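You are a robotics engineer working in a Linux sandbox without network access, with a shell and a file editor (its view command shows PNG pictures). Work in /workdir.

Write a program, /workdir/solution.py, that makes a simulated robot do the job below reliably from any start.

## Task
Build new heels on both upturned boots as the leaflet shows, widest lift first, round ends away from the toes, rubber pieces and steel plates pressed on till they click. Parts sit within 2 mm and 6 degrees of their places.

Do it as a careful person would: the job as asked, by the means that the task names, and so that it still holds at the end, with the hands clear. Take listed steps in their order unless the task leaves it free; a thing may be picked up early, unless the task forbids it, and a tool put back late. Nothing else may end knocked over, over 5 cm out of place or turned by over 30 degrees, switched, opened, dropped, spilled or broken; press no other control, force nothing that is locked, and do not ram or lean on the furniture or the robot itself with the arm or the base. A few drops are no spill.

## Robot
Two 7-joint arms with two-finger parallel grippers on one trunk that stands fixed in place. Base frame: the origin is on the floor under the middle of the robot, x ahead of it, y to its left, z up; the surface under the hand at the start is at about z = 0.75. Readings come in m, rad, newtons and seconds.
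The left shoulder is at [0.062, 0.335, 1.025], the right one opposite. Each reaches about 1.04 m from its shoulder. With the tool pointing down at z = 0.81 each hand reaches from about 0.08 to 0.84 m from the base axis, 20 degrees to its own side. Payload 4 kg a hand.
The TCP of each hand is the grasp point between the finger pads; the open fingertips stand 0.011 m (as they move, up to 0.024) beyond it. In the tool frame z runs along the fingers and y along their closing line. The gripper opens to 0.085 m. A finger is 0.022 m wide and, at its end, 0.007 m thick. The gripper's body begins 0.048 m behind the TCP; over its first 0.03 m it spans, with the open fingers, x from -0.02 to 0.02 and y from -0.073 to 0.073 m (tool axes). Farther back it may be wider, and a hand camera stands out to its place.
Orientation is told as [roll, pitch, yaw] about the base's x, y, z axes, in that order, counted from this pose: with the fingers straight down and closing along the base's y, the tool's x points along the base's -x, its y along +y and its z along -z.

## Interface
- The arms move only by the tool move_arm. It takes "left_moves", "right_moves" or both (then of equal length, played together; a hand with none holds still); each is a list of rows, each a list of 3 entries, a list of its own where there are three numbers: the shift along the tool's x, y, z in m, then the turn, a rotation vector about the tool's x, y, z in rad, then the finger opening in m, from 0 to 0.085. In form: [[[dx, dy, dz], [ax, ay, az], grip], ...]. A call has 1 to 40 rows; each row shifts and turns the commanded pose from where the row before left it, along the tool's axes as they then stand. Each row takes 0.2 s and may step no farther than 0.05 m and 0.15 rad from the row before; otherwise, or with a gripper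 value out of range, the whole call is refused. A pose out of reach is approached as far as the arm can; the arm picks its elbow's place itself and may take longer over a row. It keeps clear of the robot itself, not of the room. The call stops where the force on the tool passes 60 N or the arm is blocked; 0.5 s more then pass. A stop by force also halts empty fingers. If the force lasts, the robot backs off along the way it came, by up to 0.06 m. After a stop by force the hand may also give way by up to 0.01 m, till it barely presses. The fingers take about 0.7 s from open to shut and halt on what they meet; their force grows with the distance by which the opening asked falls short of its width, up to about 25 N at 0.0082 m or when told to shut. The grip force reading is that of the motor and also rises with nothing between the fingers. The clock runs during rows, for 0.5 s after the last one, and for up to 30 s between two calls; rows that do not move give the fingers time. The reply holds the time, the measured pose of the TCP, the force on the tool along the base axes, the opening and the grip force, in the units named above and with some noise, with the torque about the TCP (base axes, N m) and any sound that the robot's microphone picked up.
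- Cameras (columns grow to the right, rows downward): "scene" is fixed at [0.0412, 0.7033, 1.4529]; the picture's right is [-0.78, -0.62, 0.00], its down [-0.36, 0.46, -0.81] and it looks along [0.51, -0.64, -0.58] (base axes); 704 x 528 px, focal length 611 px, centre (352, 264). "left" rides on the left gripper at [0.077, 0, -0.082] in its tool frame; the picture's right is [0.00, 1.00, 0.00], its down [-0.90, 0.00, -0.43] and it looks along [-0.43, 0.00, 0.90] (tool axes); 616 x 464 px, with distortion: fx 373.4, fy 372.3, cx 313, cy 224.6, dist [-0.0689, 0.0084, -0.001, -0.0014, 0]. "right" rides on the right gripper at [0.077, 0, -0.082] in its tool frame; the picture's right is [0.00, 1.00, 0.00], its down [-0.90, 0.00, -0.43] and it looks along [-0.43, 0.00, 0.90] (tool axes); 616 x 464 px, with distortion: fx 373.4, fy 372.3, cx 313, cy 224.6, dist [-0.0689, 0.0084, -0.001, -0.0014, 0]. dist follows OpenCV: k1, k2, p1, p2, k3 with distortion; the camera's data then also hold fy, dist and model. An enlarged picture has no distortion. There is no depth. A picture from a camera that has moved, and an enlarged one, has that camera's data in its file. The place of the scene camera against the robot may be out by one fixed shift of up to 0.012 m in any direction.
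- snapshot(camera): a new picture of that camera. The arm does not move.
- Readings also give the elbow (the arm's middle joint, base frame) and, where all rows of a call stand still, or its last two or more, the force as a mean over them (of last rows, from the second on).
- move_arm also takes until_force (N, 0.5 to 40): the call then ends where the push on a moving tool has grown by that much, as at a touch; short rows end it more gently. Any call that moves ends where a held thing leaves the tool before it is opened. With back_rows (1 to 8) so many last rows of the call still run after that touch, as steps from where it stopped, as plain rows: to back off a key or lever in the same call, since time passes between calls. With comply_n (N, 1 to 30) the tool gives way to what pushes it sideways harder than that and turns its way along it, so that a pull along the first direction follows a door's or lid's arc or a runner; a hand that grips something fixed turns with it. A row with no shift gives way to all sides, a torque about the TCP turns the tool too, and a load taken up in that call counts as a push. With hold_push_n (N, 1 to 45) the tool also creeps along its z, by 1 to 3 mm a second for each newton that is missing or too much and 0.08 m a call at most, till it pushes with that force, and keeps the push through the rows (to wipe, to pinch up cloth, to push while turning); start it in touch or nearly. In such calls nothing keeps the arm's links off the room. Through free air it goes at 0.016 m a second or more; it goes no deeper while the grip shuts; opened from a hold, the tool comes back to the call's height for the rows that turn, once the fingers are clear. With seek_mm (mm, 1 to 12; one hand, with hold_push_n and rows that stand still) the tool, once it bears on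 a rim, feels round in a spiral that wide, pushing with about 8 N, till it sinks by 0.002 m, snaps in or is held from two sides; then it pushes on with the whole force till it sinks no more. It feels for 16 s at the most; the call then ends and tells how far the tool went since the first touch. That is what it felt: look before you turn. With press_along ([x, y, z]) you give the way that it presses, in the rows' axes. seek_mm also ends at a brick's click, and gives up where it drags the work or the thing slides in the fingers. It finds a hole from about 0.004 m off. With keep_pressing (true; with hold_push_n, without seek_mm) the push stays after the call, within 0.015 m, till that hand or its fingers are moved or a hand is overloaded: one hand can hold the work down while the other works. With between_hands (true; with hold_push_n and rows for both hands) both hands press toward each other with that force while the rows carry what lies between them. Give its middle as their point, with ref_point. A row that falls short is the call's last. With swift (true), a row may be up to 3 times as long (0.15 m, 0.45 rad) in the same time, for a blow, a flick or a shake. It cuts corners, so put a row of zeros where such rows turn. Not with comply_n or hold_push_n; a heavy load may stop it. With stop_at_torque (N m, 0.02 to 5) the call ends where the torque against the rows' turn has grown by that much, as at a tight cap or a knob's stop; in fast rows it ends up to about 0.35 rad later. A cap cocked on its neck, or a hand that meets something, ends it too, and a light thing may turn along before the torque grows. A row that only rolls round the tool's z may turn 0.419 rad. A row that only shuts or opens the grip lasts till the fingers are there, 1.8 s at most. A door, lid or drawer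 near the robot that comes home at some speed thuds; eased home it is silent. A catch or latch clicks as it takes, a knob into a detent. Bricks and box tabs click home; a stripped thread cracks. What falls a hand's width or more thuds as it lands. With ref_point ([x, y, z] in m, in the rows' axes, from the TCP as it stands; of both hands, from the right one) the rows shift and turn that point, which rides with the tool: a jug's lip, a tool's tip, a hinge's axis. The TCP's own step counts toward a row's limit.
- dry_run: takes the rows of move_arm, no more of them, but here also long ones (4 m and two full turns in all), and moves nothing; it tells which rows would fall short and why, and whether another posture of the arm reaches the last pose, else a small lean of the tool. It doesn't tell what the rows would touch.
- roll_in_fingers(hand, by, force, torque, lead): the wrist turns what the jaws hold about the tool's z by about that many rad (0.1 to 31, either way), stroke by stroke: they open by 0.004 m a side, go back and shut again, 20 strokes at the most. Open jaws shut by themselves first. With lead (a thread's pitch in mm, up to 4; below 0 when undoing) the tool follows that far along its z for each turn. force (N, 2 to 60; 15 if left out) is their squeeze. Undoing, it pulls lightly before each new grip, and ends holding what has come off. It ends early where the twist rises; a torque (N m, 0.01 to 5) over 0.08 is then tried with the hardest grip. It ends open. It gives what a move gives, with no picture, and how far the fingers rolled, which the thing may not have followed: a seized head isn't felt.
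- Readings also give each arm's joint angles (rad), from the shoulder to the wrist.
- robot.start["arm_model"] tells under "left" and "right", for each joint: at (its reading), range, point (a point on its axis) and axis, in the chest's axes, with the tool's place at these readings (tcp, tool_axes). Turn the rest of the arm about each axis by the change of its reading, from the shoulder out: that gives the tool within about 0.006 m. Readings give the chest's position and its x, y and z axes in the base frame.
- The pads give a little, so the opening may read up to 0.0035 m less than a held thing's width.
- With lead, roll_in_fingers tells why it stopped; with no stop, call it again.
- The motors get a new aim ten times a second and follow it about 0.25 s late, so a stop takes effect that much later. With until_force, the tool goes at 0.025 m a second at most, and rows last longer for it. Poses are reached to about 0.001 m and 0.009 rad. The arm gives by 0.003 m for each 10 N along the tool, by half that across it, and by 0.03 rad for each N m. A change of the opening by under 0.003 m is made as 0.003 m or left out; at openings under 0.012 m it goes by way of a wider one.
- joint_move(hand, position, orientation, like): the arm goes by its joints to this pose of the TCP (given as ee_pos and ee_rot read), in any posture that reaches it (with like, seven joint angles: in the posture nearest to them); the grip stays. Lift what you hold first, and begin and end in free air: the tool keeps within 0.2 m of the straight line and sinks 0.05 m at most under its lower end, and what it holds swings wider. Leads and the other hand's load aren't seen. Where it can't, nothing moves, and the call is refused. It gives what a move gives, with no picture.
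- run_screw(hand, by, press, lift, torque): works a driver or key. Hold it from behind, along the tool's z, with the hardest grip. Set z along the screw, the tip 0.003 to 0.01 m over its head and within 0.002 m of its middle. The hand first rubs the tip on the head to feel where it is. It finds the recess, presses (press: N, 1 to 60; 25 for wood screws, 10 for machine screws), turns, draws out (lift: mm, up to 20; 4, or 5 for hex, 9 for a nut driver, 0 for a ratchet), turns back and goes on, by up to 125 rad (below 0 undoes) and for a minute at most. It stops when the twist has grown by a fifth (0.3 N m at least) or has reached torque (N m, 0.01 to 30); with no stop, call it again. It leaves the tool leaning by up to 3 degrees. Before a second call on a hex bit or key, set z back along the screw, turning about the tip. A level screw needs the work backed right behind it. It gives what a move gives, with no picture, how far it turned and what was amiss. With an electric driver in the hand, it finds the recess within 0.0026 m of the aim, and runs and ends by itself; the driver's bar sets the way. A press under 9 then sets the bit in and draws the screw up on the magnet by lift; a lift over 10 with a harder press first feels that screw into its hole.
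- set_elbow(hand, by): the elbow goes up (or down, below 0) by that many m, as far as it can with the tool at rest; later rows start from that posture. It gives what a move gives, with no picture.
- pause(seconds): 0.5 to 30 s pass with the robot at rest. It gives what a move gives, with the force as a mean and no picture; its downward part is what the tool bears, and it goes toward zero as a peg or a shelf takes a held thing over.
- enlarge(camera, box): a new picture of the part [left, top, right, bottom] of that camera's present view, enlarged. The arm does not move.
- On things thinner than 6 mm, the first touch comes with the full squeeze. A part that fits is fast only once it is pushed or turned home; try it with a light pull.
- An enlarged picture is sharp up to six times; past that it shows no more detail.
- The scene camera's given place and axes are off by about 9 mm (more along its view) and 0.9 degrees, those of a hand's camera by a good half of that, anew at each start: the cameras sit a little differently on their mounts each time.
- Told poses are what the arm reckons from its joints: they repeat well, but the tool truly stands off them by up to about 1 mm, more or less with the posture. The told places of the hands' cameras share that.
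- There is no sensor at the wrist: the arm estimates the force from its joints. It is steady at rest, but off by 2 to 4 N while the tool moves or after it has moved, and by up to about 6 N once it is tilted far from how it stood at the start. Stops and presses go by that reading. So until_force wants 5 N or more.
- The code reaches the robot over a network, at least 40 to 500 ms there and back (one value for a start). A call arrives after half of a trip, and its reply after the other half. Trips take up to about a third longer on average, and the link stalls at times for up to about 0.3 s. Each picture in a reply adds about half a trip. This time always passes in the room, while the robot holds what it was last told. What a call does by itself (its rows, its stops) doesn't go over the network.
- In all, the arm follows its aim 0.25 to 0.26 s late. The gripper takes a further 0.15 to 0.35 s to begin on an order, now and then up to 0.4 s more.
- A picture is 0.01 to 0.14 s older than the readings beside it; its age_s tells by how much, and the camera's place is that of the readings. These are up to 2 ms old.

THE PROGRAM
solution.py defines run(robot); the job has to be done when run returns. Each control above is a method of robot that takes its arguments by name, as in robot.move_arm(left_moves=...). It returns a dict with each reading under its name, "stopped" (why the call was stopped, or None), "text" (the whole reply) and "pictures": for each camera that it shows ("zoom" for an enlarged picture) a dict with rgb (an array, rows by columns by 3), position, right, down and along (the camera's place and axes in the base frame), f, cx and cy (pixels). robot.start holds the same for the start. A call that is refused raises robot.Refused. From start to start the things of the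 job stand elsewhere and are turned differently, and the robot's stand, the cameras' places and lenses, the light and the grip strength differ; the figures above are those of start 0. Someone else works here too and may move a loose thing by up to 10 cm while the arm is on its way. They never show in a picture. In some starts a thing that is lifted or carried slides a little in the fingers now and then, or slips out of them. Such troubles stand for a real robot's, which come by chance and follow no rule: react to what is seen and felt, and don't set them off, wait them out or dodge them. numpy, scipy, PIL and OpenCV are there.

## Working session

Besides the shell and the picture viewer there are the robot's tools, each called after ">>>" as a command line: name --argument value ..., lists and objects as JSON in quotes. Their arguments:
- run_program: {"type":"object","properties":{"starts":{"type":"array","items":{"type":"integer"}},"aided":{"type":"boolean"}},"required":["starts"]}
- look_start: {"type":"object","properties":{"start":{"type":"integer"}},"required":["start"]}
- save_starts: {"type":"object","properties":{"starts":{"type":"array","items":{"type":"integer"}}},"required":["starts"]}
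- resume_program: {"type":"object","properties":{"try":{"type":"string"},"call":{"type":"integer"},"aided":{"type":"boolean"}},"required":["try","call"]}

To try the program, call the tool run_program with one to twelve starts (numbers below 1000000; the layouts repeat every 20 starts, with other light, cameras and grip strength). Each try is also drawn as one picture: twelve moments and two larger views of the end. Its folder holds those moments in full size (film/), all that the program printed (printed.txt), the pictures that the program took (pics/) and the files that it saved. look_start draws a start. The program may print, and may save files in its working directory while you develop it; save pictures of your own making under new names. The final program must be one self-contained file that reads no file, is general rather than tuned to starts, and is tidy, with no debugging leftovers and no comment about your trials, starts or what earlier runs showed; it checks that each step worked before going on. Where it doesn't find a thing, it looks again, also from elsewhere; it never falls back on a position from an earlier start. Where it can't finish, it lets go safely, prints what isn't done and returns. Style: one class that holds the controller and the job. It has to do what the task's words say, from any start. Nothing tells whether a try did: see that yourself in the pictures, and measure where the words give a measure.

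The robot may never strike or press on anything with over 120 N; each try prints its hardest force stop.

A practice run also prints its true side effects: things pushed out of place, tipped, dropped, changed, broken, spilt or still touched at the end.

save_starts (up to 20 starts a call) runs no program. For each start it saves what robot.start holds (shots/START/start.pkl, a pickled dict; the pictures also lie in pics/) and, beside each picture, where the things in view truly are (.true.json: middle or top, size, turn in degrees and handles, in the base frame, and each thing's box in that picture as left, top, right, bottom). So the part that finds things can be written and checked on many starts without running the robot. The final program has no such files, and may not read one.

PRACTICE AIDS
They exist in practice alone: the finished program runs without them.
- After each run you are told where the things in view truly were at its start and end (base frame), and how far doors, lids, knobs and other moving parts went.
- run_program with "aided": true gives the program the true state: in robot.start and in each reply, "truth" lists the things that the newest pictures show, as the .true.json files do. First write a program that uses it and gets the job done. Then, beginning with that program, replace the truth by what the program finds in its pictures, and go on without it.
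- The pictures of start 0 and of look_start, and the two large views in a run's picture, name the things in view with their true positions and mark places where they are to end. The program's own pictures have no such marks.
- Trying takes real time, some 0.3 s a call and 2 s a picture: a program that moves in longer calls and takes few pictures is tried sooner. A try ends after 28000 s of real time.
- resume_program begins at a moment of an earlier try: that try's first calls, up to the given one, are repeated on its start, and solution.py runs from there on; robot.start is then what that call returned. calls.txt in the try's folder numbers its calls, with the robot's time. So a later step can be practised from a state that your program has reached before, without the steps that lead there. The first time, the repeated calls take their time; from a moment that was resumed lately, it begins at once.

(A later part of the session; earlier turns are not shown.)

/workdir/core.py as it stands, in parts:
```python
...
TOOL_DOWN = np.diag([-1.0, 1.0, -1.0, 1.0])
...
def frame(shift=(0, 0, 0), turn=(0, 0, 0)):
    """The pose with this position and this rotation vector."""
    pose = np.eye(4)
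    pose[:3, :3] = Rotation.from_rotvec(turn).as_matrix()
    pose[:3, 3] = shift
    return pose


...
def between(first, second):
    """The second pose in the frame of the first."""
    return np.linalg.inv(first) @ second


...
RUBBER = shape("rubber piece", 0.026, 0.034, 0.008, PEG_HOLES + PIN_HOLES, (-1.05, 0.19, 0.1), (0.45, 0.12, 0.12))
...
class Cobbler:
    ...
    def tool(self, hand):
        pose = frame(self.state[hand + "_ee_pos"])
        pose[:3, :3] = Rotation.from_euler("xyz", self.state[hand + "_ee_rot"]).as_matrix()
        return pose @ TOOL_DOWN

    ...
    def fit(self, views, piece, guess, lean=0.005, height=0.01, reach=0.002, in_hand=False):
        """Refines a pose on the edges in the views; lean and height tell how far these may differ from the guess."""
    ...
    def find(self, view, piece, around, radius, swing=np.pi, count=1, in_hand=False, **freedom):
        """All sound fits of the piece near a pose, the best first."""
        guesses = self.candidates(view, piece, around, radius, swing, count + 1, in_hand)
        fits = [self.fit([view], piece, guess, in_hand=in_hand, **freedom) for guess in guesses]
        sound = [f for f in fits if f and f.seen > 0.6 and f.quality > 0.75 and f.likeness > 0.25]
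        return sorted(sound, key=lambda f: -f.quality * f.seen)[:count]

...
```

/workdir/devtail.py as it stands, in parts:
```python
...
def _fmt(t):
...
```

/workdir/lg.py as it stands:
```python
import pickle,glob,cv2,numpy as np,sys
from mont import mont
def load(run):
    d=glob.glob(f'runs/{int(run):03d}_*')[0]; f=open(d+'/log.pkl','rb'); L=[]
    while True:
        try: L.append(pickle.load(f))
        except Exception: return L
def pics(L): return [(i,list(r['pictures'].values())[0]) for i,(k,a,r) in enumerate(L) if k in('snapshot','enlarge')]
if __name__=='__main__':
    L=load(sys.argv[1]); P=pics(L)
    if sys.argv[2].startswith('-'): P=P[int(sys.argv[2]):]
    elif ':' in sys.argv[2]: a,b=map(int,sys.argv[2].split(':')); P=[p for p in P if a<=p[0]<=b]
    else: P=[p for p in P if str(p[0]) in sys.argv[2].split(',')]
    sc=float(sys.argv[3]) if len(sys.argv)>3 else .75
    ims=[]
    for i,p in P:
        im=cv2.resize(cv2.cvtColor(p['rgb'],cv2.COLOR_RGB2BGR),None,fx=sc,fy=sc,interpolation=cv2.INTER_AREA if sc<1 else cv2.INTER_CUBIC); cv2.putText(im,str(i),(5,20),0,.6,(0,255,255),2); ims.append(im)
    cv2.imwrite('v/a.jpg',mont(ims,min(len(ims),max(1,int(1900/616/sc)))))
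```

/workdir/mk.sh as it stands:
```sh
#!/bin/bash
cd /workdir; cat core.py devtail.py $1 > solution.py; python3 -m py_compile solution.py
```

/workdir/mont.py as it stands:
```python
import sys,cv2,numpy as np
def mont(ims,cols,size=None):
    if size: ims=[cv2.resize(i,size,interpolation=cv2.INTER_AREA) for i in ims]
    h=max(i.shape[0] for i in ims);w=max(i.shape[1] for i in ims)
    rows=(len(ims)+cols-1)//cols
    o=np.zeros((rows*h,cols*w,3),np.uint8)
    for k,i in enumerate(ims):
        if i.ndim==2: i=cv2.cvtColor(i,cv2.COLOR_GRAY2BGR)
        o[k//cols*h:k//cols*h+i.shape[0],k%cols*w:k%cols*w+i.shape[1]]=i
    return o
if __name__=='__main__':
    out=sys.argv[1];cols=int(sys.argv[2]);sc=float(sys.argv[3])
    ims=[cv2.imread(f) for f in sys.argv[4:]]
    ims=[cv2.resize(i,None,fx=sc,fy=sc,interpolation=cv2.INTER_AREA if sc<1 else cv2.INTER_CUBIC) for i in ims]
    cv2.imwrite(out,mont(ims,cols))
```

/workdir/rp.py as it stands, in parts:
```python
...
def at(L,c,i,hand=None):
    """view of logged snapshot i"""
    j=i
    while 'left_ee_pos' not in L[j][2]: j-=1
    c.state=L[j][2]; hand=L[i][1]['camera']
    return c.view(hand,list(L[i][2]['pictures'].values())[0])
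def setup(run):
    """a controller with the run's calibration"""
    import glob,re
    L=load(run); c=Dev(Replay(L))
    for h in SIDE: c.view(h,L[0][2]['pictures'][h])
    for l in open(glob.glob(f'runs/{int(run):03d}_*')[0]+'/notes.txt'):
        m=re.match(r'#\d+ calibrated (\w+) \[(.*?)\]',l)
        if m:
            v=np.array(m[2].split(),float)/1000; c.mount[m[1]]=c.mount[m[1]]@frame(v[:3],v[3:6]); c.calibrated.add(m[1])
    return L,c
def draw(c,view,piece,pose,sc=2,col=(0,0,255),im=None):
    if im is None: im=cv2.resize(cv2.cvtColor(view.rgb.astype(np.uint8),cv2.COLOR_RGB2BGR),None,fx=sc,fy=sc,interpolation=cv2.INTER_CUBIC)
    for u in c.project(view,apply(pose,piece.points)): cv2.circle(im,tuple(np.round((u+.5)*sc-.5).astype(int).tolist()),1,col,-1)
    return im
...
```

```bash
cd /workdir && sed -n 225,275p core.py; echo ------; cat runs/009_start0/notes.txt | tail -60; cat runs/009_start0/printed.txt | tail -20; tail -5 runs/009_start0/calls.txt
```

```text
            pixels = rgb[::4, ::4].reshape(-1, 3)
            red, green, blue = pixels.T
            mat = pixels[(green > 1.08 * red) & (green < 1.45 * red) & (green > 0.97 * blue) & (green > 60)]
            if len(mat) > 0.05 * len(pixels):
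                self.mat[hand] = np.median(mat, axis=0)
        return view

    def look(self, hand):
        before = self.tool(hand)
        self.state = self.robot.pause(seconds=0.5)
        picture = self.robot.snapshot(camera=hand)["pictures"][hand]
        self.note("   look", between(before, self.tool(hand)), between(self.tool(hand), self.camera_pose(picture)))
        return self.view(hand, picture)

    def viewpoint(self, hand, point, distance, yaw, tilt=0.0):
        """The tool pose whose camera looks at the point from this distance."""
        pose = frame(turn=(0, 0, yaw)) @ frame(turn=(0, tilt, 0)) @ TOOL_DOWN
        return frame(point - apply(pose @ self.mount[hand], (0, 0, distance))) @ pose

    def project(self, view, points, mount=None):
        camera = view.tool @ (self.mount[view.hand] if mount is None else mount)
        local = (points - camera[:3, 3]) @ camera[:3, :3]
        x, y = np.clip(local[:, :2] / np.maximum(local[:, 2:], 1e-3), -1.5, 1.5).T
        k1, k2, p1, p2, k3 = view.dist
        r2 = x * x + y * y
        gain = 1 + r2 * (k1 + r2 * (k2 + r2 * k3))
        return view.centre + view.focal * np.c_[x * gain + 2 * p1 * x * y + p2 * (r2 + 2 * x * x),
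                                                y * gain + 2 * p2 * x * y + p1 * (r2 + 2 * y * y)]

    def visible(self, view, points, in_hand=False):
        """Which points lie in the picture and are not behind the fingers or what these hold."""
        pixels = self.project(view, points)
        seen = np.all((pixels > 4) & (pixels < np.array(view.rgb.shape[1::-1]) - 5), axis=1)
        if in_hand:
            return seen
        half, tip = view.width / 2, self.tip(view.width)
        margin = 0.001 if view.hand in self.calibrated else 0.006
        finger = [((-0.011, half, tip - 0.04), (0.011, half + 0.008, tip)),
                  ((-0.008, half, tip - 0.04), (0.008, half + 0.015, tip - 0.005)),
                  ((-0.02, half, tip - 0.08), (0.02, half + 0.04, tip - 0.036))]
        boxes = [(view.tool, np.array(box) * (1, side, 1)) for box in finger for side in (1, -1)]
        if view.held:
            piece, pose = view.held
            boxes.append((view.tool @ pose, np.array([[*piece.low, -piece.thick], [*piece.high, 0]])))
        eye = (view.tool @ self.mount[view.hand])[:3, 3]
        for pose, box in boxes:
            inverse = np.linalg.inv(pose)
            origin = apply(inverse, eye)
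            rays = apply(inverse, points) - origin + 1e-9
            near, far = (box.min(axis=0) - margin - origin) / rays, (box.max(axis=0) + margin - origin) / rays
            seen &= np.minimum(near, far).max(axis=1) > np.minimum(np.maximum(near, far).min(axis=1), 1)
------
#126 above right medium lift q1.00 s1.00 c0.98 <346.5 -265.3 776.1 | -0.0 -0.0 -0.2>
#129    look <0.1 -0.0 -0.0 | 0.1 0.0 -0.0> <75.8 -0.2 -81.2 | -25.5 0.1 90.0>
#129 before grip right medium lift q1.00 s1.00 c0.97 <346.6 -265.4 776.2 | 0.0 0.2 -0.1>
#130 gripped 0.0560 24.7000
#130 expected <10.9 0.1 -9.3 | -0.0 -0.1 -179.6>
#133    look <-0.1 0.1 0.2 | 0.0 0.0 0.0> <75.6 0.0 -81.2 | -25.5 0.1 90.0>
#133 held right medium lift q0.96 s1.00 c0.93 <346.7 -265.4 806.4 | -1.5 0.5 -0.5> <11.4 0.2 -9.1 | -1.5 0.4 180.0>
#136    look <-0.1 0.2 -0.2 | -0.1 0.0 0.0> <76.1 -0.0 -81.3 | -25.6 0.0 90.0>
#136 held right medium lift q0.98 s1.00 c0.89 <416.4 -47.4 983.0 | -0.0 -0.0 -0.2> <11.3 0.2 -9.1 | -1.5 0.4 179.9>
#136 below right wide lift q0.85 s1.00 c0.96 <467.3 -47.2 930.2 | -0.0 0.0 -0.3> <0.5 0.2 6.3 | -0.0 0.0 -0.2>
#139    look <0.1 0.1 0.1 | -0.1 0.0 -0.0> <75.8 -0.1 -81.3 | -25.6 0.0 90.0>
#139 held right medium lift q1.00 s1.00 c0.96 <466.8 -47.2 958.1 | -0.0 -0.0 0.3> <11.2 0.2 -9.0 | -1.5 0.4 180.0>
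#140 aimed <-0.1 0.4 21.0 | -0.1 -0.0 -0.1>
#141 lowered <-0.0 -0.1 4.3 | -0.3 -0.2 -0.2> [-1.20 -0.30 2.70] stopped in row 13 (right hand): the force on the tool changed by as much as was asked; the commanded pose now lies on the row's line, as far along as the tool got
#143    look <0.1 0.2 -0.2 | 0.3 -0.5 -0.5> <75.8 -0.0 -81.2 | -25.5 0.0 90.0>
#147    look <0.1 -0.1 0.3 | -0.0 -0.1 0.0> <75.9 -0.0 -81.5 | -25.5 0.0 89.9>
#147 result right medium lift q0.95 s1.00 c0.97 <467.1 -47.0 936.2 | -0.0 0.1 0.2> <0.3 0.5 0.3 | -0.0 0.1 0.3>
#151    look <-0.0 -0.2 -0.3 | -0.0 0.1 -0.1> <77.1 0.3 -81.5 | -25.6 0.1 90.0>
#151 above left narrow lift q1.00 s1.00 c0.96 <447.0 200.8 775.2 | -0.0 0.0 -5.8>
#156    look <-0.1 0.0 0.2 | -0.0 -0.1 -0.0> <76.9 0.1 -81.4 | -25.5 0.0 90.0>
#156 before grip left narrow lift q1.00 s1.00 c0.90 <447.2 201.0 775.6 | -0.0 0.2 -5.8>
#157 gripped 0.0532 24.4000
#157 expected <11.0 0.4 -9.7 | 0.0 0.1 -179.9>
#160    look <-0.1 0.0 0.2 | -0.0 -0.1 -0.0> <76.9 -0.1 -81.7 | -25.5 0.1 90.0>
#160 held left narrow lift q0.98 s1.00 c0.81 <446.7 202.1 806.4 | 2.7 1.1 -4.8> <11.9 -0.6 -8.8 | 2.7 1.1 -178.9>
#163    look <0.1 -0.2 -0.2 | 0.1 0.0 0.0> <77.0 -0.3 -81.4 | -25.5 0.0 90.0>
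#163 held left narrow lift q0.96 s1.00 c0.83 <417.6 77.8 982.9 | -0.2 0.3 0.1> <11.9 -0.6 -8.8 | 2.7 1.2 -178.9>
#163 below left medium lift q0.93 s1.00 c0.95 <467.6 77.7 936.0 | -0.0 -0.1 0.3> <0.5 0.4 12.8 | -0.0 -0.1 0.2>
#166    look <-0.2 0.0 -0.2 | 0.0 0.0 -0.0> <76.9 0.0 -81.2 | -25.6 0.0 90.0>
#166 held left narrow lift q0.94 s1.00 c0.86 <467.2 78.0 957.4 | 0.1 -0.0 0.0> <11.8 -0.6 -8.7 | 2.8 1.2 -178.9>
#167 aimed <-0.1 0.4 15.1 | 0.2 0.0 -0.1>
#168 lowered <0.0 0.6 6.3 | 0.2 0.0 -0.1> [-1.10 0.30 2.90] stopped in row 9 (left hand): the force on the tool changed by as much as was asked; the commanded pose now lies on the row's line, as far along as the tool got
#170    look <0.0 -0.0 0.0 | -0.0 0.0 0.0> <76.9 -0.0 -81.7 | -25.5 0.0 90.0>
#174    look <-0.0 -0.1 0.5 | 0.1 -0.1 -0.0> <76.9 0.1 -81.7 | -25.5 0.1 90.0>
#174 result left narrow lift q0.87 s1.00 c0.89 <467.2 77.5 941.2 | 0.0 -0.0 -0.9> <0.1 0.1 -0.0 | 0.0 -0.0 -1.1>
#178    look <-0.2 -0.1 0.2 | -0.0 0.0 0.0> <75.8 -0.1 -81.5 | -25.5 -0.0 90.0>
#178 above right narrow lift q1.00 s1.00 c0.98 <446.4 -170.8 775.7 | -0.0 0.1 5.8>
#181    look <-0.1 0.2 0.2 | -0.0 0.0 0.0> <75.7 -0.1 -81.3 | -25.5 -0.0 90.0>
#181 before grip right narrow lift q1.00 s1.00 c0.97 <446.6 -170.8 776.2 | -0.0 0.2 5.8>
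#182 gripped 0.0528 24.8000
#182 expected <10.9 0.2 -10.1 | -0.1 -0.1 179.8>
#185    look <-0.1 -0.0 0.2 | -0.1 0.0 -0.0> <75.6 0.0 -81.6 | -25.5 0.0 89.9>
#185 held right narrow lift q0.98 s1.00 c0.93 <446.5 -170.7 805.9 | -0.9 0.4 5.7> <11.1 0.2 -10.0 | -0.9 0.3 179.7>
#188    look <-0.0 0.0 0.2 | 0.0 -0.0 -0.1> <75.8 0.1 -80.9 | -25.5 0.0 90.0>
#188 held right narrow lift q1.00 s1.00 c0.92 <416.5 -47.8 984.2 | 0.1 -0.4 -0.1> <11.1 0.2 -9.9 | -0.9 0.3 179.7>
#188 below right medium lift q0.94 s1.00 c0.96 <467.4 -47.1 936.3 | -0.0 0.0 0.2> <0.7 0.3 12.4 | -0.0 0.0 0.3>
#191    look <0.0 -0.0 -0.1 | -0.1 0.0 0.0> <75.9 0.1 -81.5 | -25.5 -0.0 89.9>
#191 held right narrow lift q0.98 s1.00 c0.95 <466.3 -47.7 958.2 | -0.2 -0.1 -0.0> <11.1 0.2 -9.9 | -0.9 0.3 179.8>
#192 aimed <-0.0 -0.3 15.1 | 0.2 0.2 0.2>
#193 lowered <0.1 0.5 3.4 | -0.2 0.0 -0.5> [-1.40 -0.40 1.80] stopped in row 11 (right hand): the force on the tool changed by as much as was asked; the commanded pose now lies on the row's line, as far along as the tool got
#195    look <-0.0 -0.1 -0.1 | -0.1 0.0 0.0> <75.5 -0.0 -81.3 | -25.5 0.0 89.9>
#199    look <0.1 0.0 0.5 | -0.1 0.0 0.0> <76.0 -0.1 -81.3 | -25.5 0.0 89.9>
#199 result right narrow lift q0.86 s1.00 c1.00 <467.0 -47.6 941.9 | -0.0 0.1 0.3> <0.3 -0.1 0.0 | -0.0 0.1 0.4>
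#203    look <-0.0 -0.1 -0.4 | 0.0 0.1 -0.0> <76.8 -0.0 -81.7 | -25.5 0.0 90.0>
#203 above left rubber piece q0.98 s1.00 c0.92 <446.9 295.5 777.1 | 0.0 0.0 0.2>
#206    look <0.2 0.0 -0.3 | -0.0 0.1 -0.0> <77.3 -0.1 -81.3 | -25.6 0.1 89.9>
#206 before grip left rubber piece q1.00 s1.00 c0.90 <447.1 295.6 777.8 | -0.0 0.1 0.1>
#207 gripped 0.0484 25.6000
#207 expected <10.7 -0.2 -12.9 | 0.0 0.0 179.7>
#210    look <0.0 -0.0 0.0 | 0.0 0.0 0.0> <77.1 -0.3 -81.6 | -25.6 0.0 89.9>
Traceback (most recent call last):
  File "solution.py", line 636, in run
    Dev(_Log(robot)).run()
    ~~~~~~~~~~~~~~~~~~~~^^
  File "solution.py", line 600, in run
    self.pick(hand, piece)
    ~~~~~~~~~^^^^^^^^^^^^^
  File "solution.py", line 531, in pick
    self.check_held(hand, self.look(hand))
    ~~~~~~~~~~~~~~~^^^^^^^^^^^^^^^^^^^^^^^
  File "solution.py", line 545, in check_held
    self.held[hand] = piece, between(view.tool, fit.pose)
                                                ^^^^^^^^
AttributeError: 'NoneType' object has no attribute 'pose'
206 305.6 s snapshot
207 307.6 s move_arm
208 309.9 s move_arm
209 311.1 s pause
210 311.4 s snapshot
```

```bash
cd /workdir && python3 lg.py 9 -3 1.0; cat start0/pics/000_scene.true.json 2>/dev/null | head -50; ls start0/pics
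```

```text
000_left.json
000_left.png
000_right.json
000_right.png
000_scene.json
000_scene.png
```

View /workdir/v/a.jpg

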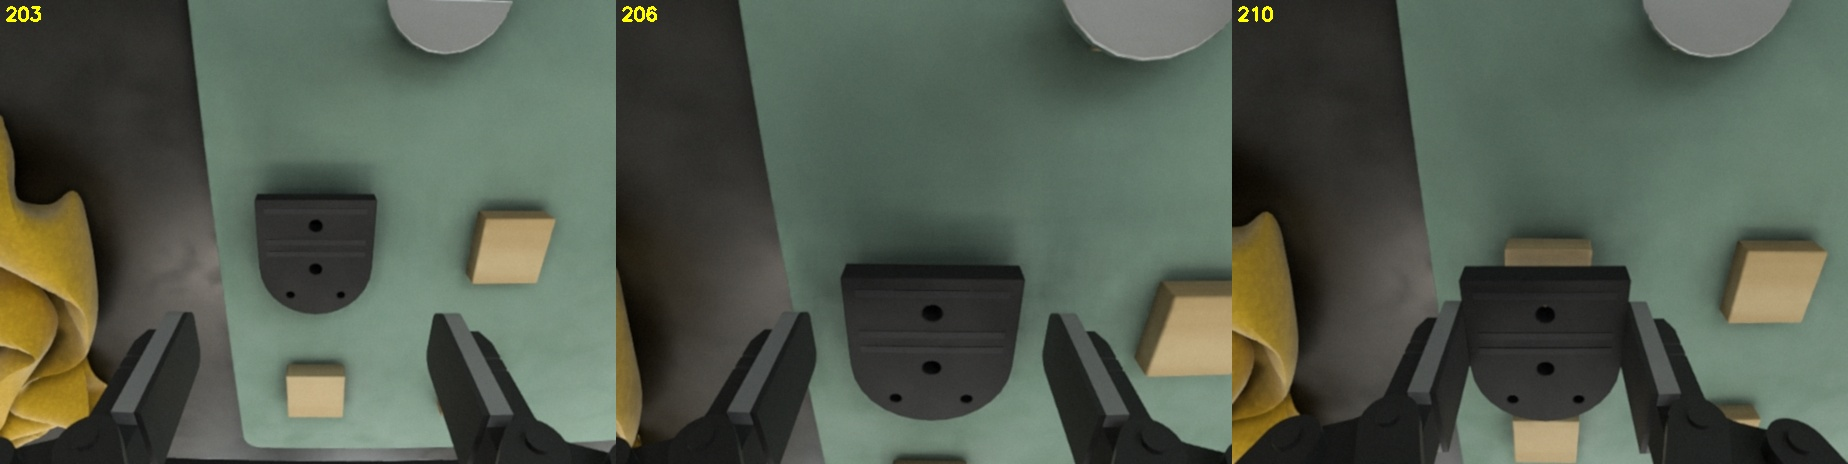

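```bash
cd /workdir && sed -n 275,335p core.py
```

```text
            seen &= np.minimum(near, far).max(axis=1) > np.minimum(np.maximum(near, far).min(axis=1), 1)
        return seen

    def colour_features(self, hand, rgb):
        """Brightness, redness and blueness as logarithms, relative to the mat as this camera shows it."""
        logs = np.log((rgb + 2) / self.mat.get(hand, np.array([122.0, 143.0, 130.0])))
        return np.stack([logs.mean(axis=-1), logs[..., 0] - logs[..., 1], logs[..., 2] - logs[..., 1]], axis=-1)

    def likeness(self, hand, piece, rgb):
        distance = (((self.colour_features(hand, rgb) - piece.colour) / piece.spread) ** 2).sum(axis=-1)
        return np.exp(-0.25 * distance)

    def candidates(self, view, piece, around, reach, swing, count, in_hand=False):
        """Slides the piece's outline over the picture, flattened onto the plane of a pose; gives the best poses."""
        pitch = 0.0007 if reach < 0.02 else 0.001 if reach < 0.05 else 0.002
        border = int(np.linalg.norm(piece.size) / 2 / pitch) + 4
        half = int(reach / pitch) + border
        plane = around @ frame(piece.middle)
        ticks = np.arange(-half, half + 1) * pitch
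        grid = apply(plane, np.stack([*np.meshgrid(ticks, ticks), np.zeros((len(ticks),) * 2)], axis=-1).reshape(-1, 3))
        pixels = self.project(view, grid).reshape(len(ticks), -1, 2).astype(np.float32)
        flat = cv2.remap(view.soft, pixels, None, cv2.INTER_LINEAR, borderMode=cv2.BORDER_REPLICATE)
        coarse = grid.reshape(len(ticks), -1, 3)[::3, ::3]
        seen = self.visible(view, coarse.reshape(-1, 3), in_hand).reshape(coarse.shape[:2])
        seen = seen.repeat(3, axis=0).repeat(3, axis=1)[:len(ticks), :len(ticks)]
        dy, dx = np.gradient(np.log(flat + 15), axis=(0, 1))
        strength = (dx * dx + dy * dy).sum(axis=2) + 0.1 ** 2
        edges = np.dstack([(dx * dx - dy * dy).sum(axis=2) / strength, 2 * (dx * dy).sum(axis=2) / strength])
        field = np.dstack([cv2.GaussianBlur(edges, (0, 0), 0.7), self.likeness(view.hand, piece, flat) - 0.3])
        field = (field * seen[..., None]).astype(np.float32)
        yaws = np.arange(-swing, swing + 1e-6, np.radians(3 if swing < 0.3 else 6))
        scores = []
        for yaw in yaws:
            turn = frame(turn=(0, 0, yaw))
            kernel = np.zeros((2 * border + 1, 2 * border + 1, 3), np.float32)
            columns, rows = np.round(apply(turn, piece.points - piece.middle)[:, :2] / pitch + border).astype(int).T
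            angles = 2 * (np.arctan2(piece.normals[:, 1], piece.normals[:, 0]) + yaw)
            kernel[rows, columns, :2] = np.c_[np.cos(angles), np.sin(angles)] / len(angles)
            corners = (piece.outline - piece.middle[:2]) @ turn[:2, :2].T / pitch + border
            inside = cv2.fillConvexPoly(np.zeros(kernel.shape[:2], np.float32), np.round(corners).astype(np.int32), 1)
            kernel[..., 2] = inside / inside.sum()
            scores.append(cv2.matchTemplate(field, kernel, cv2.TM_CCORR))
        best, which = np.max(scores, axis=0), np.argmax(scores, axis=0)
        found = []
        while len(found) < count and best.max() > 0.3:
            row, column = np.unravel_index(best.argmax(), best.shape)
            shift = (ticks[column + border], ticks[row + border], 0)
            found.append(plane @ frame(shift, (0, 0, yaws[which[row, column]])) @ frame(-piece.middle))
            cv2.circle(best, (int(column), int(row)), int(piece.size.min() / 2 / pitch), 0, -1)
        return found

    def match_edges(self, view, piece, pose, reach, in_hand):
        """Finds, across each visible point of the piece's edges, the nearest clear edge of the picture."""
        eye = apply(np.linalg.inv(pose), (view.tool @ self.mount[view.hand])[:3, 3])
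        toward = eye - piece.points
        scale = view.focal[0] / np.linalg.norm(eye - piece.middle)
        wall = piece.is_rim * piece.thick * scale * (toward * piece.normals).sum(axis=1) / np.linalg.norm(toward, axis=1)
        tops, bottoms = (wall < 0.3) | (wall > 4), wall >= 0.3
        index = np.r_[np.flatnonzero(tops), np.flatnonzero(bottoms)]
        points = np.r_[piece.points[tops], piece.points[bottoms] - (0, 0, piece.thick)]
        seen = self.visible(view, apply(pose, points), in_hand)
```

View /workdir/start0/pics/000_scene.png

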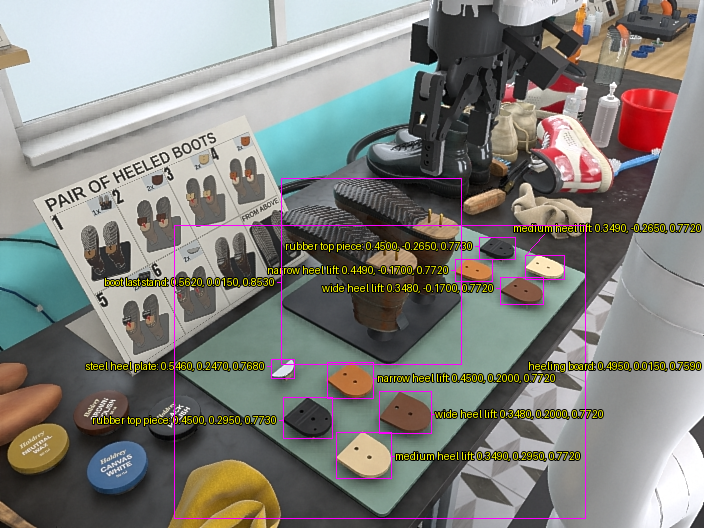

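```bash
cd /workdir && cat > t.py <<'EOF'
exec(open('rp.py').read())
import copy
L,c=setup(9)
v0=at(L,c,206); f0=c.find(v0,RUBBER,frame((0.447,0.2956,0.7778)),0.01,0.1)[0]
print(_fmt(f0)); rel=between(v0.tool,f0.pose)
v=at(L,c,210)
for sy in (1,0.97,0.95,0.94,0.93,0.92):
  for sx in (1,1.02):
    p=copy.copy(RUBBER); p.points=RUBBER.points*(sx,sy,1); p.outline=RUBBER.outline*(sx,sy)
    f=c.fit([v],p,v.tool@rel,lean=(0.05,0.2),reach=0.003,in_hand=True)
    print(sy,sx,_fmt(f),_fmt(between(TOOL_DOWN,between(v.tool,f.pose))))
    if sy==0.93 and sx==1: im=draw(c,v,p,f.pose,3); cv2.imwrite('v/a.jpg',im[700:1350,500:1400])
print(_fmt(between(TOOL_DOWN,rel)))
EOF
python3 t.py
```

```text
rubber piece q1.00 s1.00 c0.90 <447.1 295.6 777.8 | -0.0 0.1 0.1>
1 1 rubber piece q0.50 s1.00 c0.97 <443.6 295.5 804.0 | -0.5 2.8 0.9> <14.0 -0.4 -16.5 | -0.5 2.8 -179.5>
1 1.02 rubber piece q0.53 s1.00 c0.96 <441.8 295.9 802.3 | -0.7 2.8 1.1> <15.8 -0.8 -18.2 | -0.7 2.8 -179.3>
0.97 1 rubber piece q0.59 s1.00 c0.96 <444.2 296.0 804.8 | -0.4 2.0 0.9> <13.4 -0.9 -15.7 | -0.4 2.0 -179.5>
0.97 1.02 rubber piece q0.73 s1.00 c0.96 <443.4 296.0 804.3 | 0.2 1.1 0.7> <14.2 -0.9 -16.2 | 0.2 1.1 -179.7>
0.95 1 rubber piece q0.77 s1.00 c0.97 <445.2 296.0 806.1 | 0.3 1.0 0.7> <12.4 -0.9 -14.4 | 0.3 1.0 -179.7>
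0.95 1.02 rubber piece q0.86 s1.00 c0.98 <444.4 295.9 805.5 | 0.0 0.2 0.9> <13.2 -0.8 -15.0 | 0.0 0.2 -179.5>
0.94 1 rubber piece q0.87 s1.00 c0.98 <445.7 296.0 806.7 | -0.0 0.6 0.9> <11.9 -0.8 -13.8 | -0.0 0.6 -179.5>
0.94 1.02 rubber piece q0.86 s1.00 c0.97 <444.9 295.9 806.1 | 0.0 -0.3 0.8> <12.7 -0.8 -14.4 | 0.0 -0.3 -179.6>
0.93 1 rubber piece q0.86 s1.00 c0.98 <446.2 295.9 807.2 | 0.0 0.1 0.8> <11.4 -0.8 -13.3 | 0.0 0.1 -179.6>
0.93 1.02 rubber piece q0.85 s1.00 c0.97 <445.5 295.9 806.7 | 0.1 -0.9 0.8> <12.1 -0.8 -13.8 | 0.1 -0.9 -179.5>
0.92 1 rubber piece q0.85 s1.00 c0.97 <446.7 296.0 807.8 | 0.1 -0.5 0.8> <10.9 -0.8 -12.7 | 0.1 -0.5 -179.6>
0.92 1.02 rubber piece q0.82 s1.00 c0.95 <446.0 295.9 807.4 | 0.1 -1.5 0.8> <11.6 -0.8 -13.1 | 0.1 -1.5 -179.5>
<10.7 -0.2 -13.1 | -0.0 0.1 179.7>
```

View /workdir/v/a.jpg

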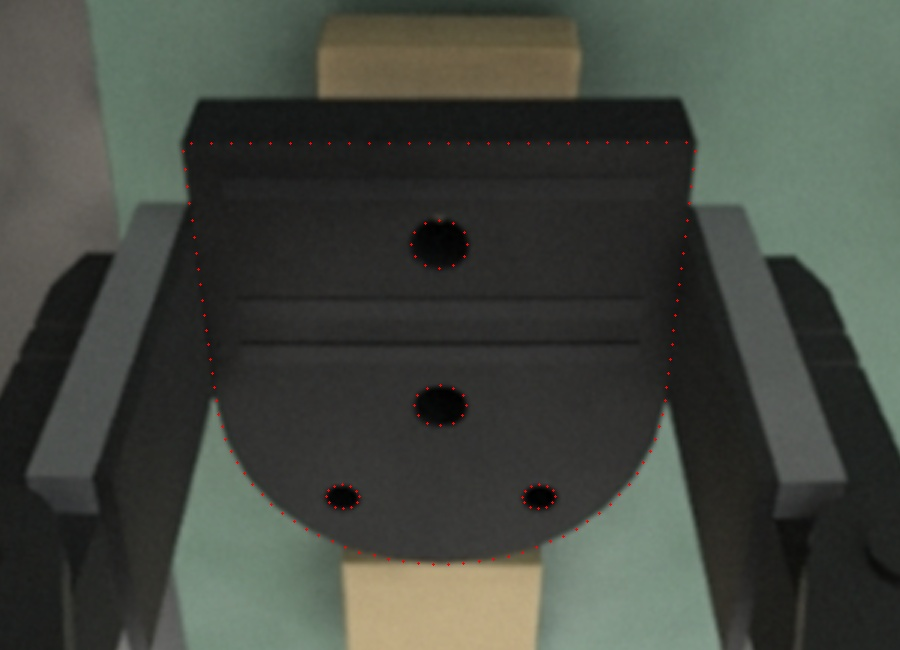

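```bash
cd /workdir && echo "RESUME=(9,200)" > x.py && ./mk.sh x.py
```

```text
(no output)
```

>>> resume_program --try "009_start0" --call 200 --aided true

```text
start 0: the program crashed; ended at 423 s after 93 calls; force stops 0; side effects: none; picture: runs/010_start0/film.png
truly, at the start (base frame, m): wide heel lift middle [0.348, 0.2, 0.772], turned -84.0 degrees; medium heel lift middle [0.349, 0.295, 0.772], turned -90.0 degrees; narrow heel lift middle [0.45, 0.2, 0.772], turned -96.0 degrees; wide heel lift middle [0.348, -0.17, 0.772], turned -96.0 degrees; medium heel lift middle [0.349, -0.265, 0.772], turned -90.0 degrees; narrow heel lift middle [0.449, -0.17, 0.772], turned -84.0 degrees; rubber top piece middle [0.45, 0.295, 0.773], turned -90.0 degrees; steel heel plate middle [0.546, 0.247, 0.768], turned -90.0 degrees; rubber top piece middle [0.45, -0.265, 0.773], turned -90.0 degrees; steel heel plate middle [0.546, -0.217, 0.768], turned -90.0 degrees; boot last stand middle [0.562, 0.015, 0.853], turned -90.0 degrees; heeling board middle [0.495, 0.015, 0.759], turned -90.0 degrees
truly, at the end (base frame, m): wide heel lift middle [0.469, 0.077, 0.926], turned -90.0 degrees; medium heel lift middle [0.47, 0.077, 0.932], turned -90.0 degrees; narrow heel lift middle [0.47, 0.077, 0.938], turned -91.0 degrees; wide heel lift middle [0.469, -0.048, 0.926], turned -90.0 degrees; medium heel lift middle [0.47, -0.047, 0.932], turned -90.0 degrees; narrow heel lift middle [0.47, -0.047, 0.938], turned -90.0 degrees; rubber top piece middle [0.47, 0.077, 0.945], turned -90.0 degrees; steel heel plate middle [0.547, 0.247, 0.768], turned -90.0 degrees; rubber top piece middle [0.47, -0.047, 0.945], turned -90.0 degrees;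 black polish lid middle [0.61, 0.41, 0.764], turned -80.0 degrees; black polish tin middle [0.61, 0.41, 0.758], turned -80.0 degrees; boot last stand middle [0.562, 0.015, 0.853], turned -90.0 degrees; heeling board middle [0.495, 0.015, 0.759], turned -90.0 degrees; canvas white lid middle [0.6, 0.51, 0.764], turned -105.0 degrees; canvas white tin middle [0.6, 0.51, 0.758], turned -105.0 degrees; brown polish lid middle [0.7, 0.47, 0.764], turned -60.0 degrees
Traceback (most recent call last):
  File "solution.py", line 665, in run
    return c.build()
           ~~~~~~~^^
  File "solution.py", line 612, in build
    self.pick(hand, piece)
    ~~~~~~~~~^^^^^^^^^^^^^
  File "solution.py", line 647, in pick
    return super().pick(hand, piece, *a, **k)
           ~~~~~~~~~~~~^^^^^^^^^^^^^^^^^^^^^^
  File "solution.py", line 539, in pick
    self.check_held(hand, self.look(hand))
    ~~~~~~~~~~~~~~~^^^^^^^^^^^^^^^^^^^^^^^
  File "solution.py", line 553, in check_held
    self.held[hand] = piece, between(view.tool, fit.pose)
                                                ^^^^^^^^
AttributeError: 'NoneType' object has no attribute 'pose'
```

```bash
cd /workdir && grep -v look runs/010_start0/notes.txt; python3 - <<'EOF'
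import re
s=open('lg.py').read()
s=s.replace("""        except Exception: return L""","""        except Exception: break
    import re
    m=re.search(r'^RESUME=\\((\\d+),(\\d+)\\)',open(d+'/solution.py').read(),re.M)
    if m: L=load(m[1])[:int(m[2])+1]+L[1:]
    return L""")
open('lg.py','w').write(s)
s=open('rp.py').read()
s=s.replace("""    for l in open(glob.glob(f'runs/{int(run):03d}_*')[0]+'/notes.txt'):""","""    cks=sorted(glob.glob(f'runs/{int(run):03d}_*/ck*.pkl'))
    if cks:
        ck=pickle.load(open(cks[0],'rb')); c.mount=ck['mount']; c.calibrated=ck['calibrated']; c.seat=ck['seat']; c.place=ck['place']
        return L,c
    for l in open(glob.glob(f'runs/{int(run):03d}_*')[0]+'/notes.txt'):""")
open('rp.py','w').write(s)
EOF
python3 lg.py 10 -6 1.0
```

```text
#201 checkpoint
#204 above left rubber piece q0.99 s1.00 c0.91 <447.1 295.4 777.2 | -0.0 0.0 0.2>
#207 before grip left rubber piece q0.99 s1.00 c0.91 <447.1 295.4 777.6 | -0.0 0.1 0.2>
#208 gripped 0.0484 24.5000
#208 expected <11.4 -0.1 -14.2 | 0.0 -0.1 179.7>
#211 held left rubber piece q0.85 s1.00 c0.95 <446.5 295.9 807.0 | 0.8 0.8 0.7> <12.0 -0.8 -14.6 | 0.8 0.7 -179.8>
#214 held left rubber piece q0.87 s1.00 c0.93 <415.7 77.4 985.2 | -0.0 -0.8 0.1> <11.7 -0.8 -14.3 | 0.7 0.2 -179.7>
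#217 held left rubber piece q0.87 s1.00 c0.93 <467.3 77.5 960.1 | 0.0 -0.2 -0.1> <11.7 -0.9 -13.6 | 0.6 0.2 -179.8>
#218 aimed <-0.0 0.0 8.6 | 0.0 -0.2 -0.3>
#219 lowered <-0.0 0.0 1.7 | -0.2 0.1 0.1> [0.60 0.20 1.80] stopped in row 8 (left hand): the force on the tool changed by as much as was asked; the commanded pose now lies on the row's line, as far along as the tool got
#220 push <-0.0 0.0 1.6 | -0.2 0.1 0.1> [0.80 0.20 3.40] 0.0520
#221 push <-0.0 0.0 1.6 | -0.2 0.1 0.1> [0.50 0.50 5.10] 0.0520
#222 push <-0.0 -0.1 1.5 | -0.2 0.1 0.1> [0.10 0.70 7.00] 0.0520
#223 push <-0.0 -0.1 1.5 | -0.3 0.1 0.1> [-0.20 1.10 8.60] 0.0520
#224 push <-0.0 -0.2 1.5 | -0.3 0.1 0.1> [-0.60 1.50 10.30] 0.0520
#225 push <-0.0 -0.2 1.5 | -0.3 0.1 0.0> [-0.80 1.80 12.00] 0.0520
#226 push <0.1 -0.2 1.4 | -0.3 0.0 0.0> [-1.30 2.00 13.80] 0.0520
#227 push <0.1 -0.3 1.4 | -0.3 0.0 0.0> [-1.70 2.30 15.50] 0.0520
#228 push <0.1 -0.3 1.4 | -0.3 0.0 0.0> [-2.10 2.70 17.10] 0.0520
#229 push <0.1 -0.3 1.3 | -0.3 -0.0 0.1> [-2.60 3.00 18.80] 0.0520
#230 push <0.1 -0.3 1.2 | -0.3 -0.0 0.1> [-3.00 3.40 20.40] 0.0520
#231 push <-0.0 0.0 0.4 | -0.2 -0.3 0.0> [-4.70 2.70 20.30] 0.0520
#232 push <-0.0 0.0 0.4 | -0.2 -0.2 0.0> [-4.60 2.70 22.60] 0.0520
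#233 push <-0.0 -0.1 0.4 | -0.1 -0.3 0.0> [-4.90 2.90 24.40] 0.0520
#240 result left rubber piece q0.83 s1.00 c0.87 <466.9 77.2 949.3 | -0.0 0.1 -0.2> <-0.2 -0.2 0.1 | -0.0 0.1 -0.3>
#241 checkpoint
#244 above right rubber piece q1.00 s1.00 c0.90 <446.8 -265.4 778.0 | -0.0 -0.0 -0.2>
#247 before grip right rubber piece q1.00 s1.00 c0.98 <446.8 -265.5 778.5 | 0.0 -0.0 -0.1>
#248 gripped 0.0484 24.9000
#248 expected <11.4 0.2 -14.7 | 0.0 0.0 180.0>
#251 held right rubber piece q0.96 s1.00 c0.96 <446.2 -265.1 807.4 | -0.5 0.2 -0.3> <11.7 0.2 -14.9 | -0.4 0.2 179.8>
#254 held right rubber piece q0.96 s1.00 c0.99 <417.1 -47.6 985.8 | 0.1 -0.2 -0.3> <11.6 0.2 -14.9 | -0.3 0.1 179.8>
#254 below right narrow lift q0.83 s1.00 c0.98 <467.6 -47.9 942.1 | -0.0 0.0 0.2> <0.8 -0.5 18.2 | -0.0 0.0 0.3>
#257 held right rubber piece q0.91 s1.00 c0.98 <466.8 -47.1 960.3 | -0.1 0.4 -0.1> <11.6 0.2 -14.2 | -0.2 0.4 179.8>
#260 aimed <-0.2 0.1 9.4 | 0.3 -0.0 -0.1>
#261 lowered <0.3 0.3 1.9 | -0.1 0.1 0.3> [-1.10 1.10 1.40] stopped in row 8 (right hand): the force on the tool changed by as much as was asked; the commanded pose now lies on the row's line, as far along as the tool got
#262 push <0.3 0.3 1.8 | -0.1 0.1 0.3> [-1.20 1.10 3.00] 0.0520
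#263 push <0.3 0.3 1.8 | -0.1 0.1 0.3> [-1.60 0.70 4.80] 0.0520
#264 push <0.4 0.3 1.8 | -0.1 0.1 0.3> [-2.00 0.50 6.50] 0.0520
#265 push <0.4 0.3 1.8 | -0.1 0.1 0.3> [-2.10 0.50 7.50] 0.0520
#266 push <0.4 0.2 1.7 | 0.1 -0.0 0.3> [-2.10 0.80 10.30] 0.0520
#267 push <0.5 0.3 1.7 | 0.2 -0.1 0.3> [-3.60 0.00 10.60] 0.0520
#268 push <0.5 0.3 1.7 | -0.1 -0.1 0.3> [-2.50 1.40 12.10] 0.0520
#269 push <0.5 0.3 1.6 | -0.1 -0.1 0.3> [-2.50 1.10 14.30] 0.0520
#270 push <0.5 0.3 1.6 | -0.1 -0.1 0.3> [-3.20 0.30 15.20] 0.0520
#271 push <0.6 0.4 1.4 | -0.1 -0.1 0.3> [-3.40 -0.60 17.70] 0.0520
#272 push <0.3 0.0 0.3 | 0.1 -0.3 0.3> [-5.20 -3.50 20.60] 0.0520
#273 push <0.3 0.0 0.2 | -0.1 -0.3 0.2> [-5.40 -2.90 21.80] 0.0520
#274 push <0.3 0.1 0.1 | -0.1 -0.3 0.2> [-5.50 -3.10 19.70] 0.0520
#275 push <0.4 0.1 -0.1 | -0.1 -0.3 0.2> [-5.90 -2.70 23.10] 0.0520
#282 result right rubber piece q0.91 s1.00 c0.96 <467.5 -47.3 950.6 | 0.0 0.0 0.0> <0.7 0.1 0.7 | 0.0 0.0 0.1>
#283 checkpoint
#286 above left steel plate q0.79 s1.00 c1.00 <560.9 249.0 776.0 | 0.0 0.0 0.1>
#289 before grip left steel plate q0.83 s1.00 c0.96 <560.5 249.4 775.0 | 0.0 -0.0 0.5>
#290 gripped 0.0000 20.1000
#290 expected <0.2 14.4 -22.7 | -0.3 0.2 90.0>
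```

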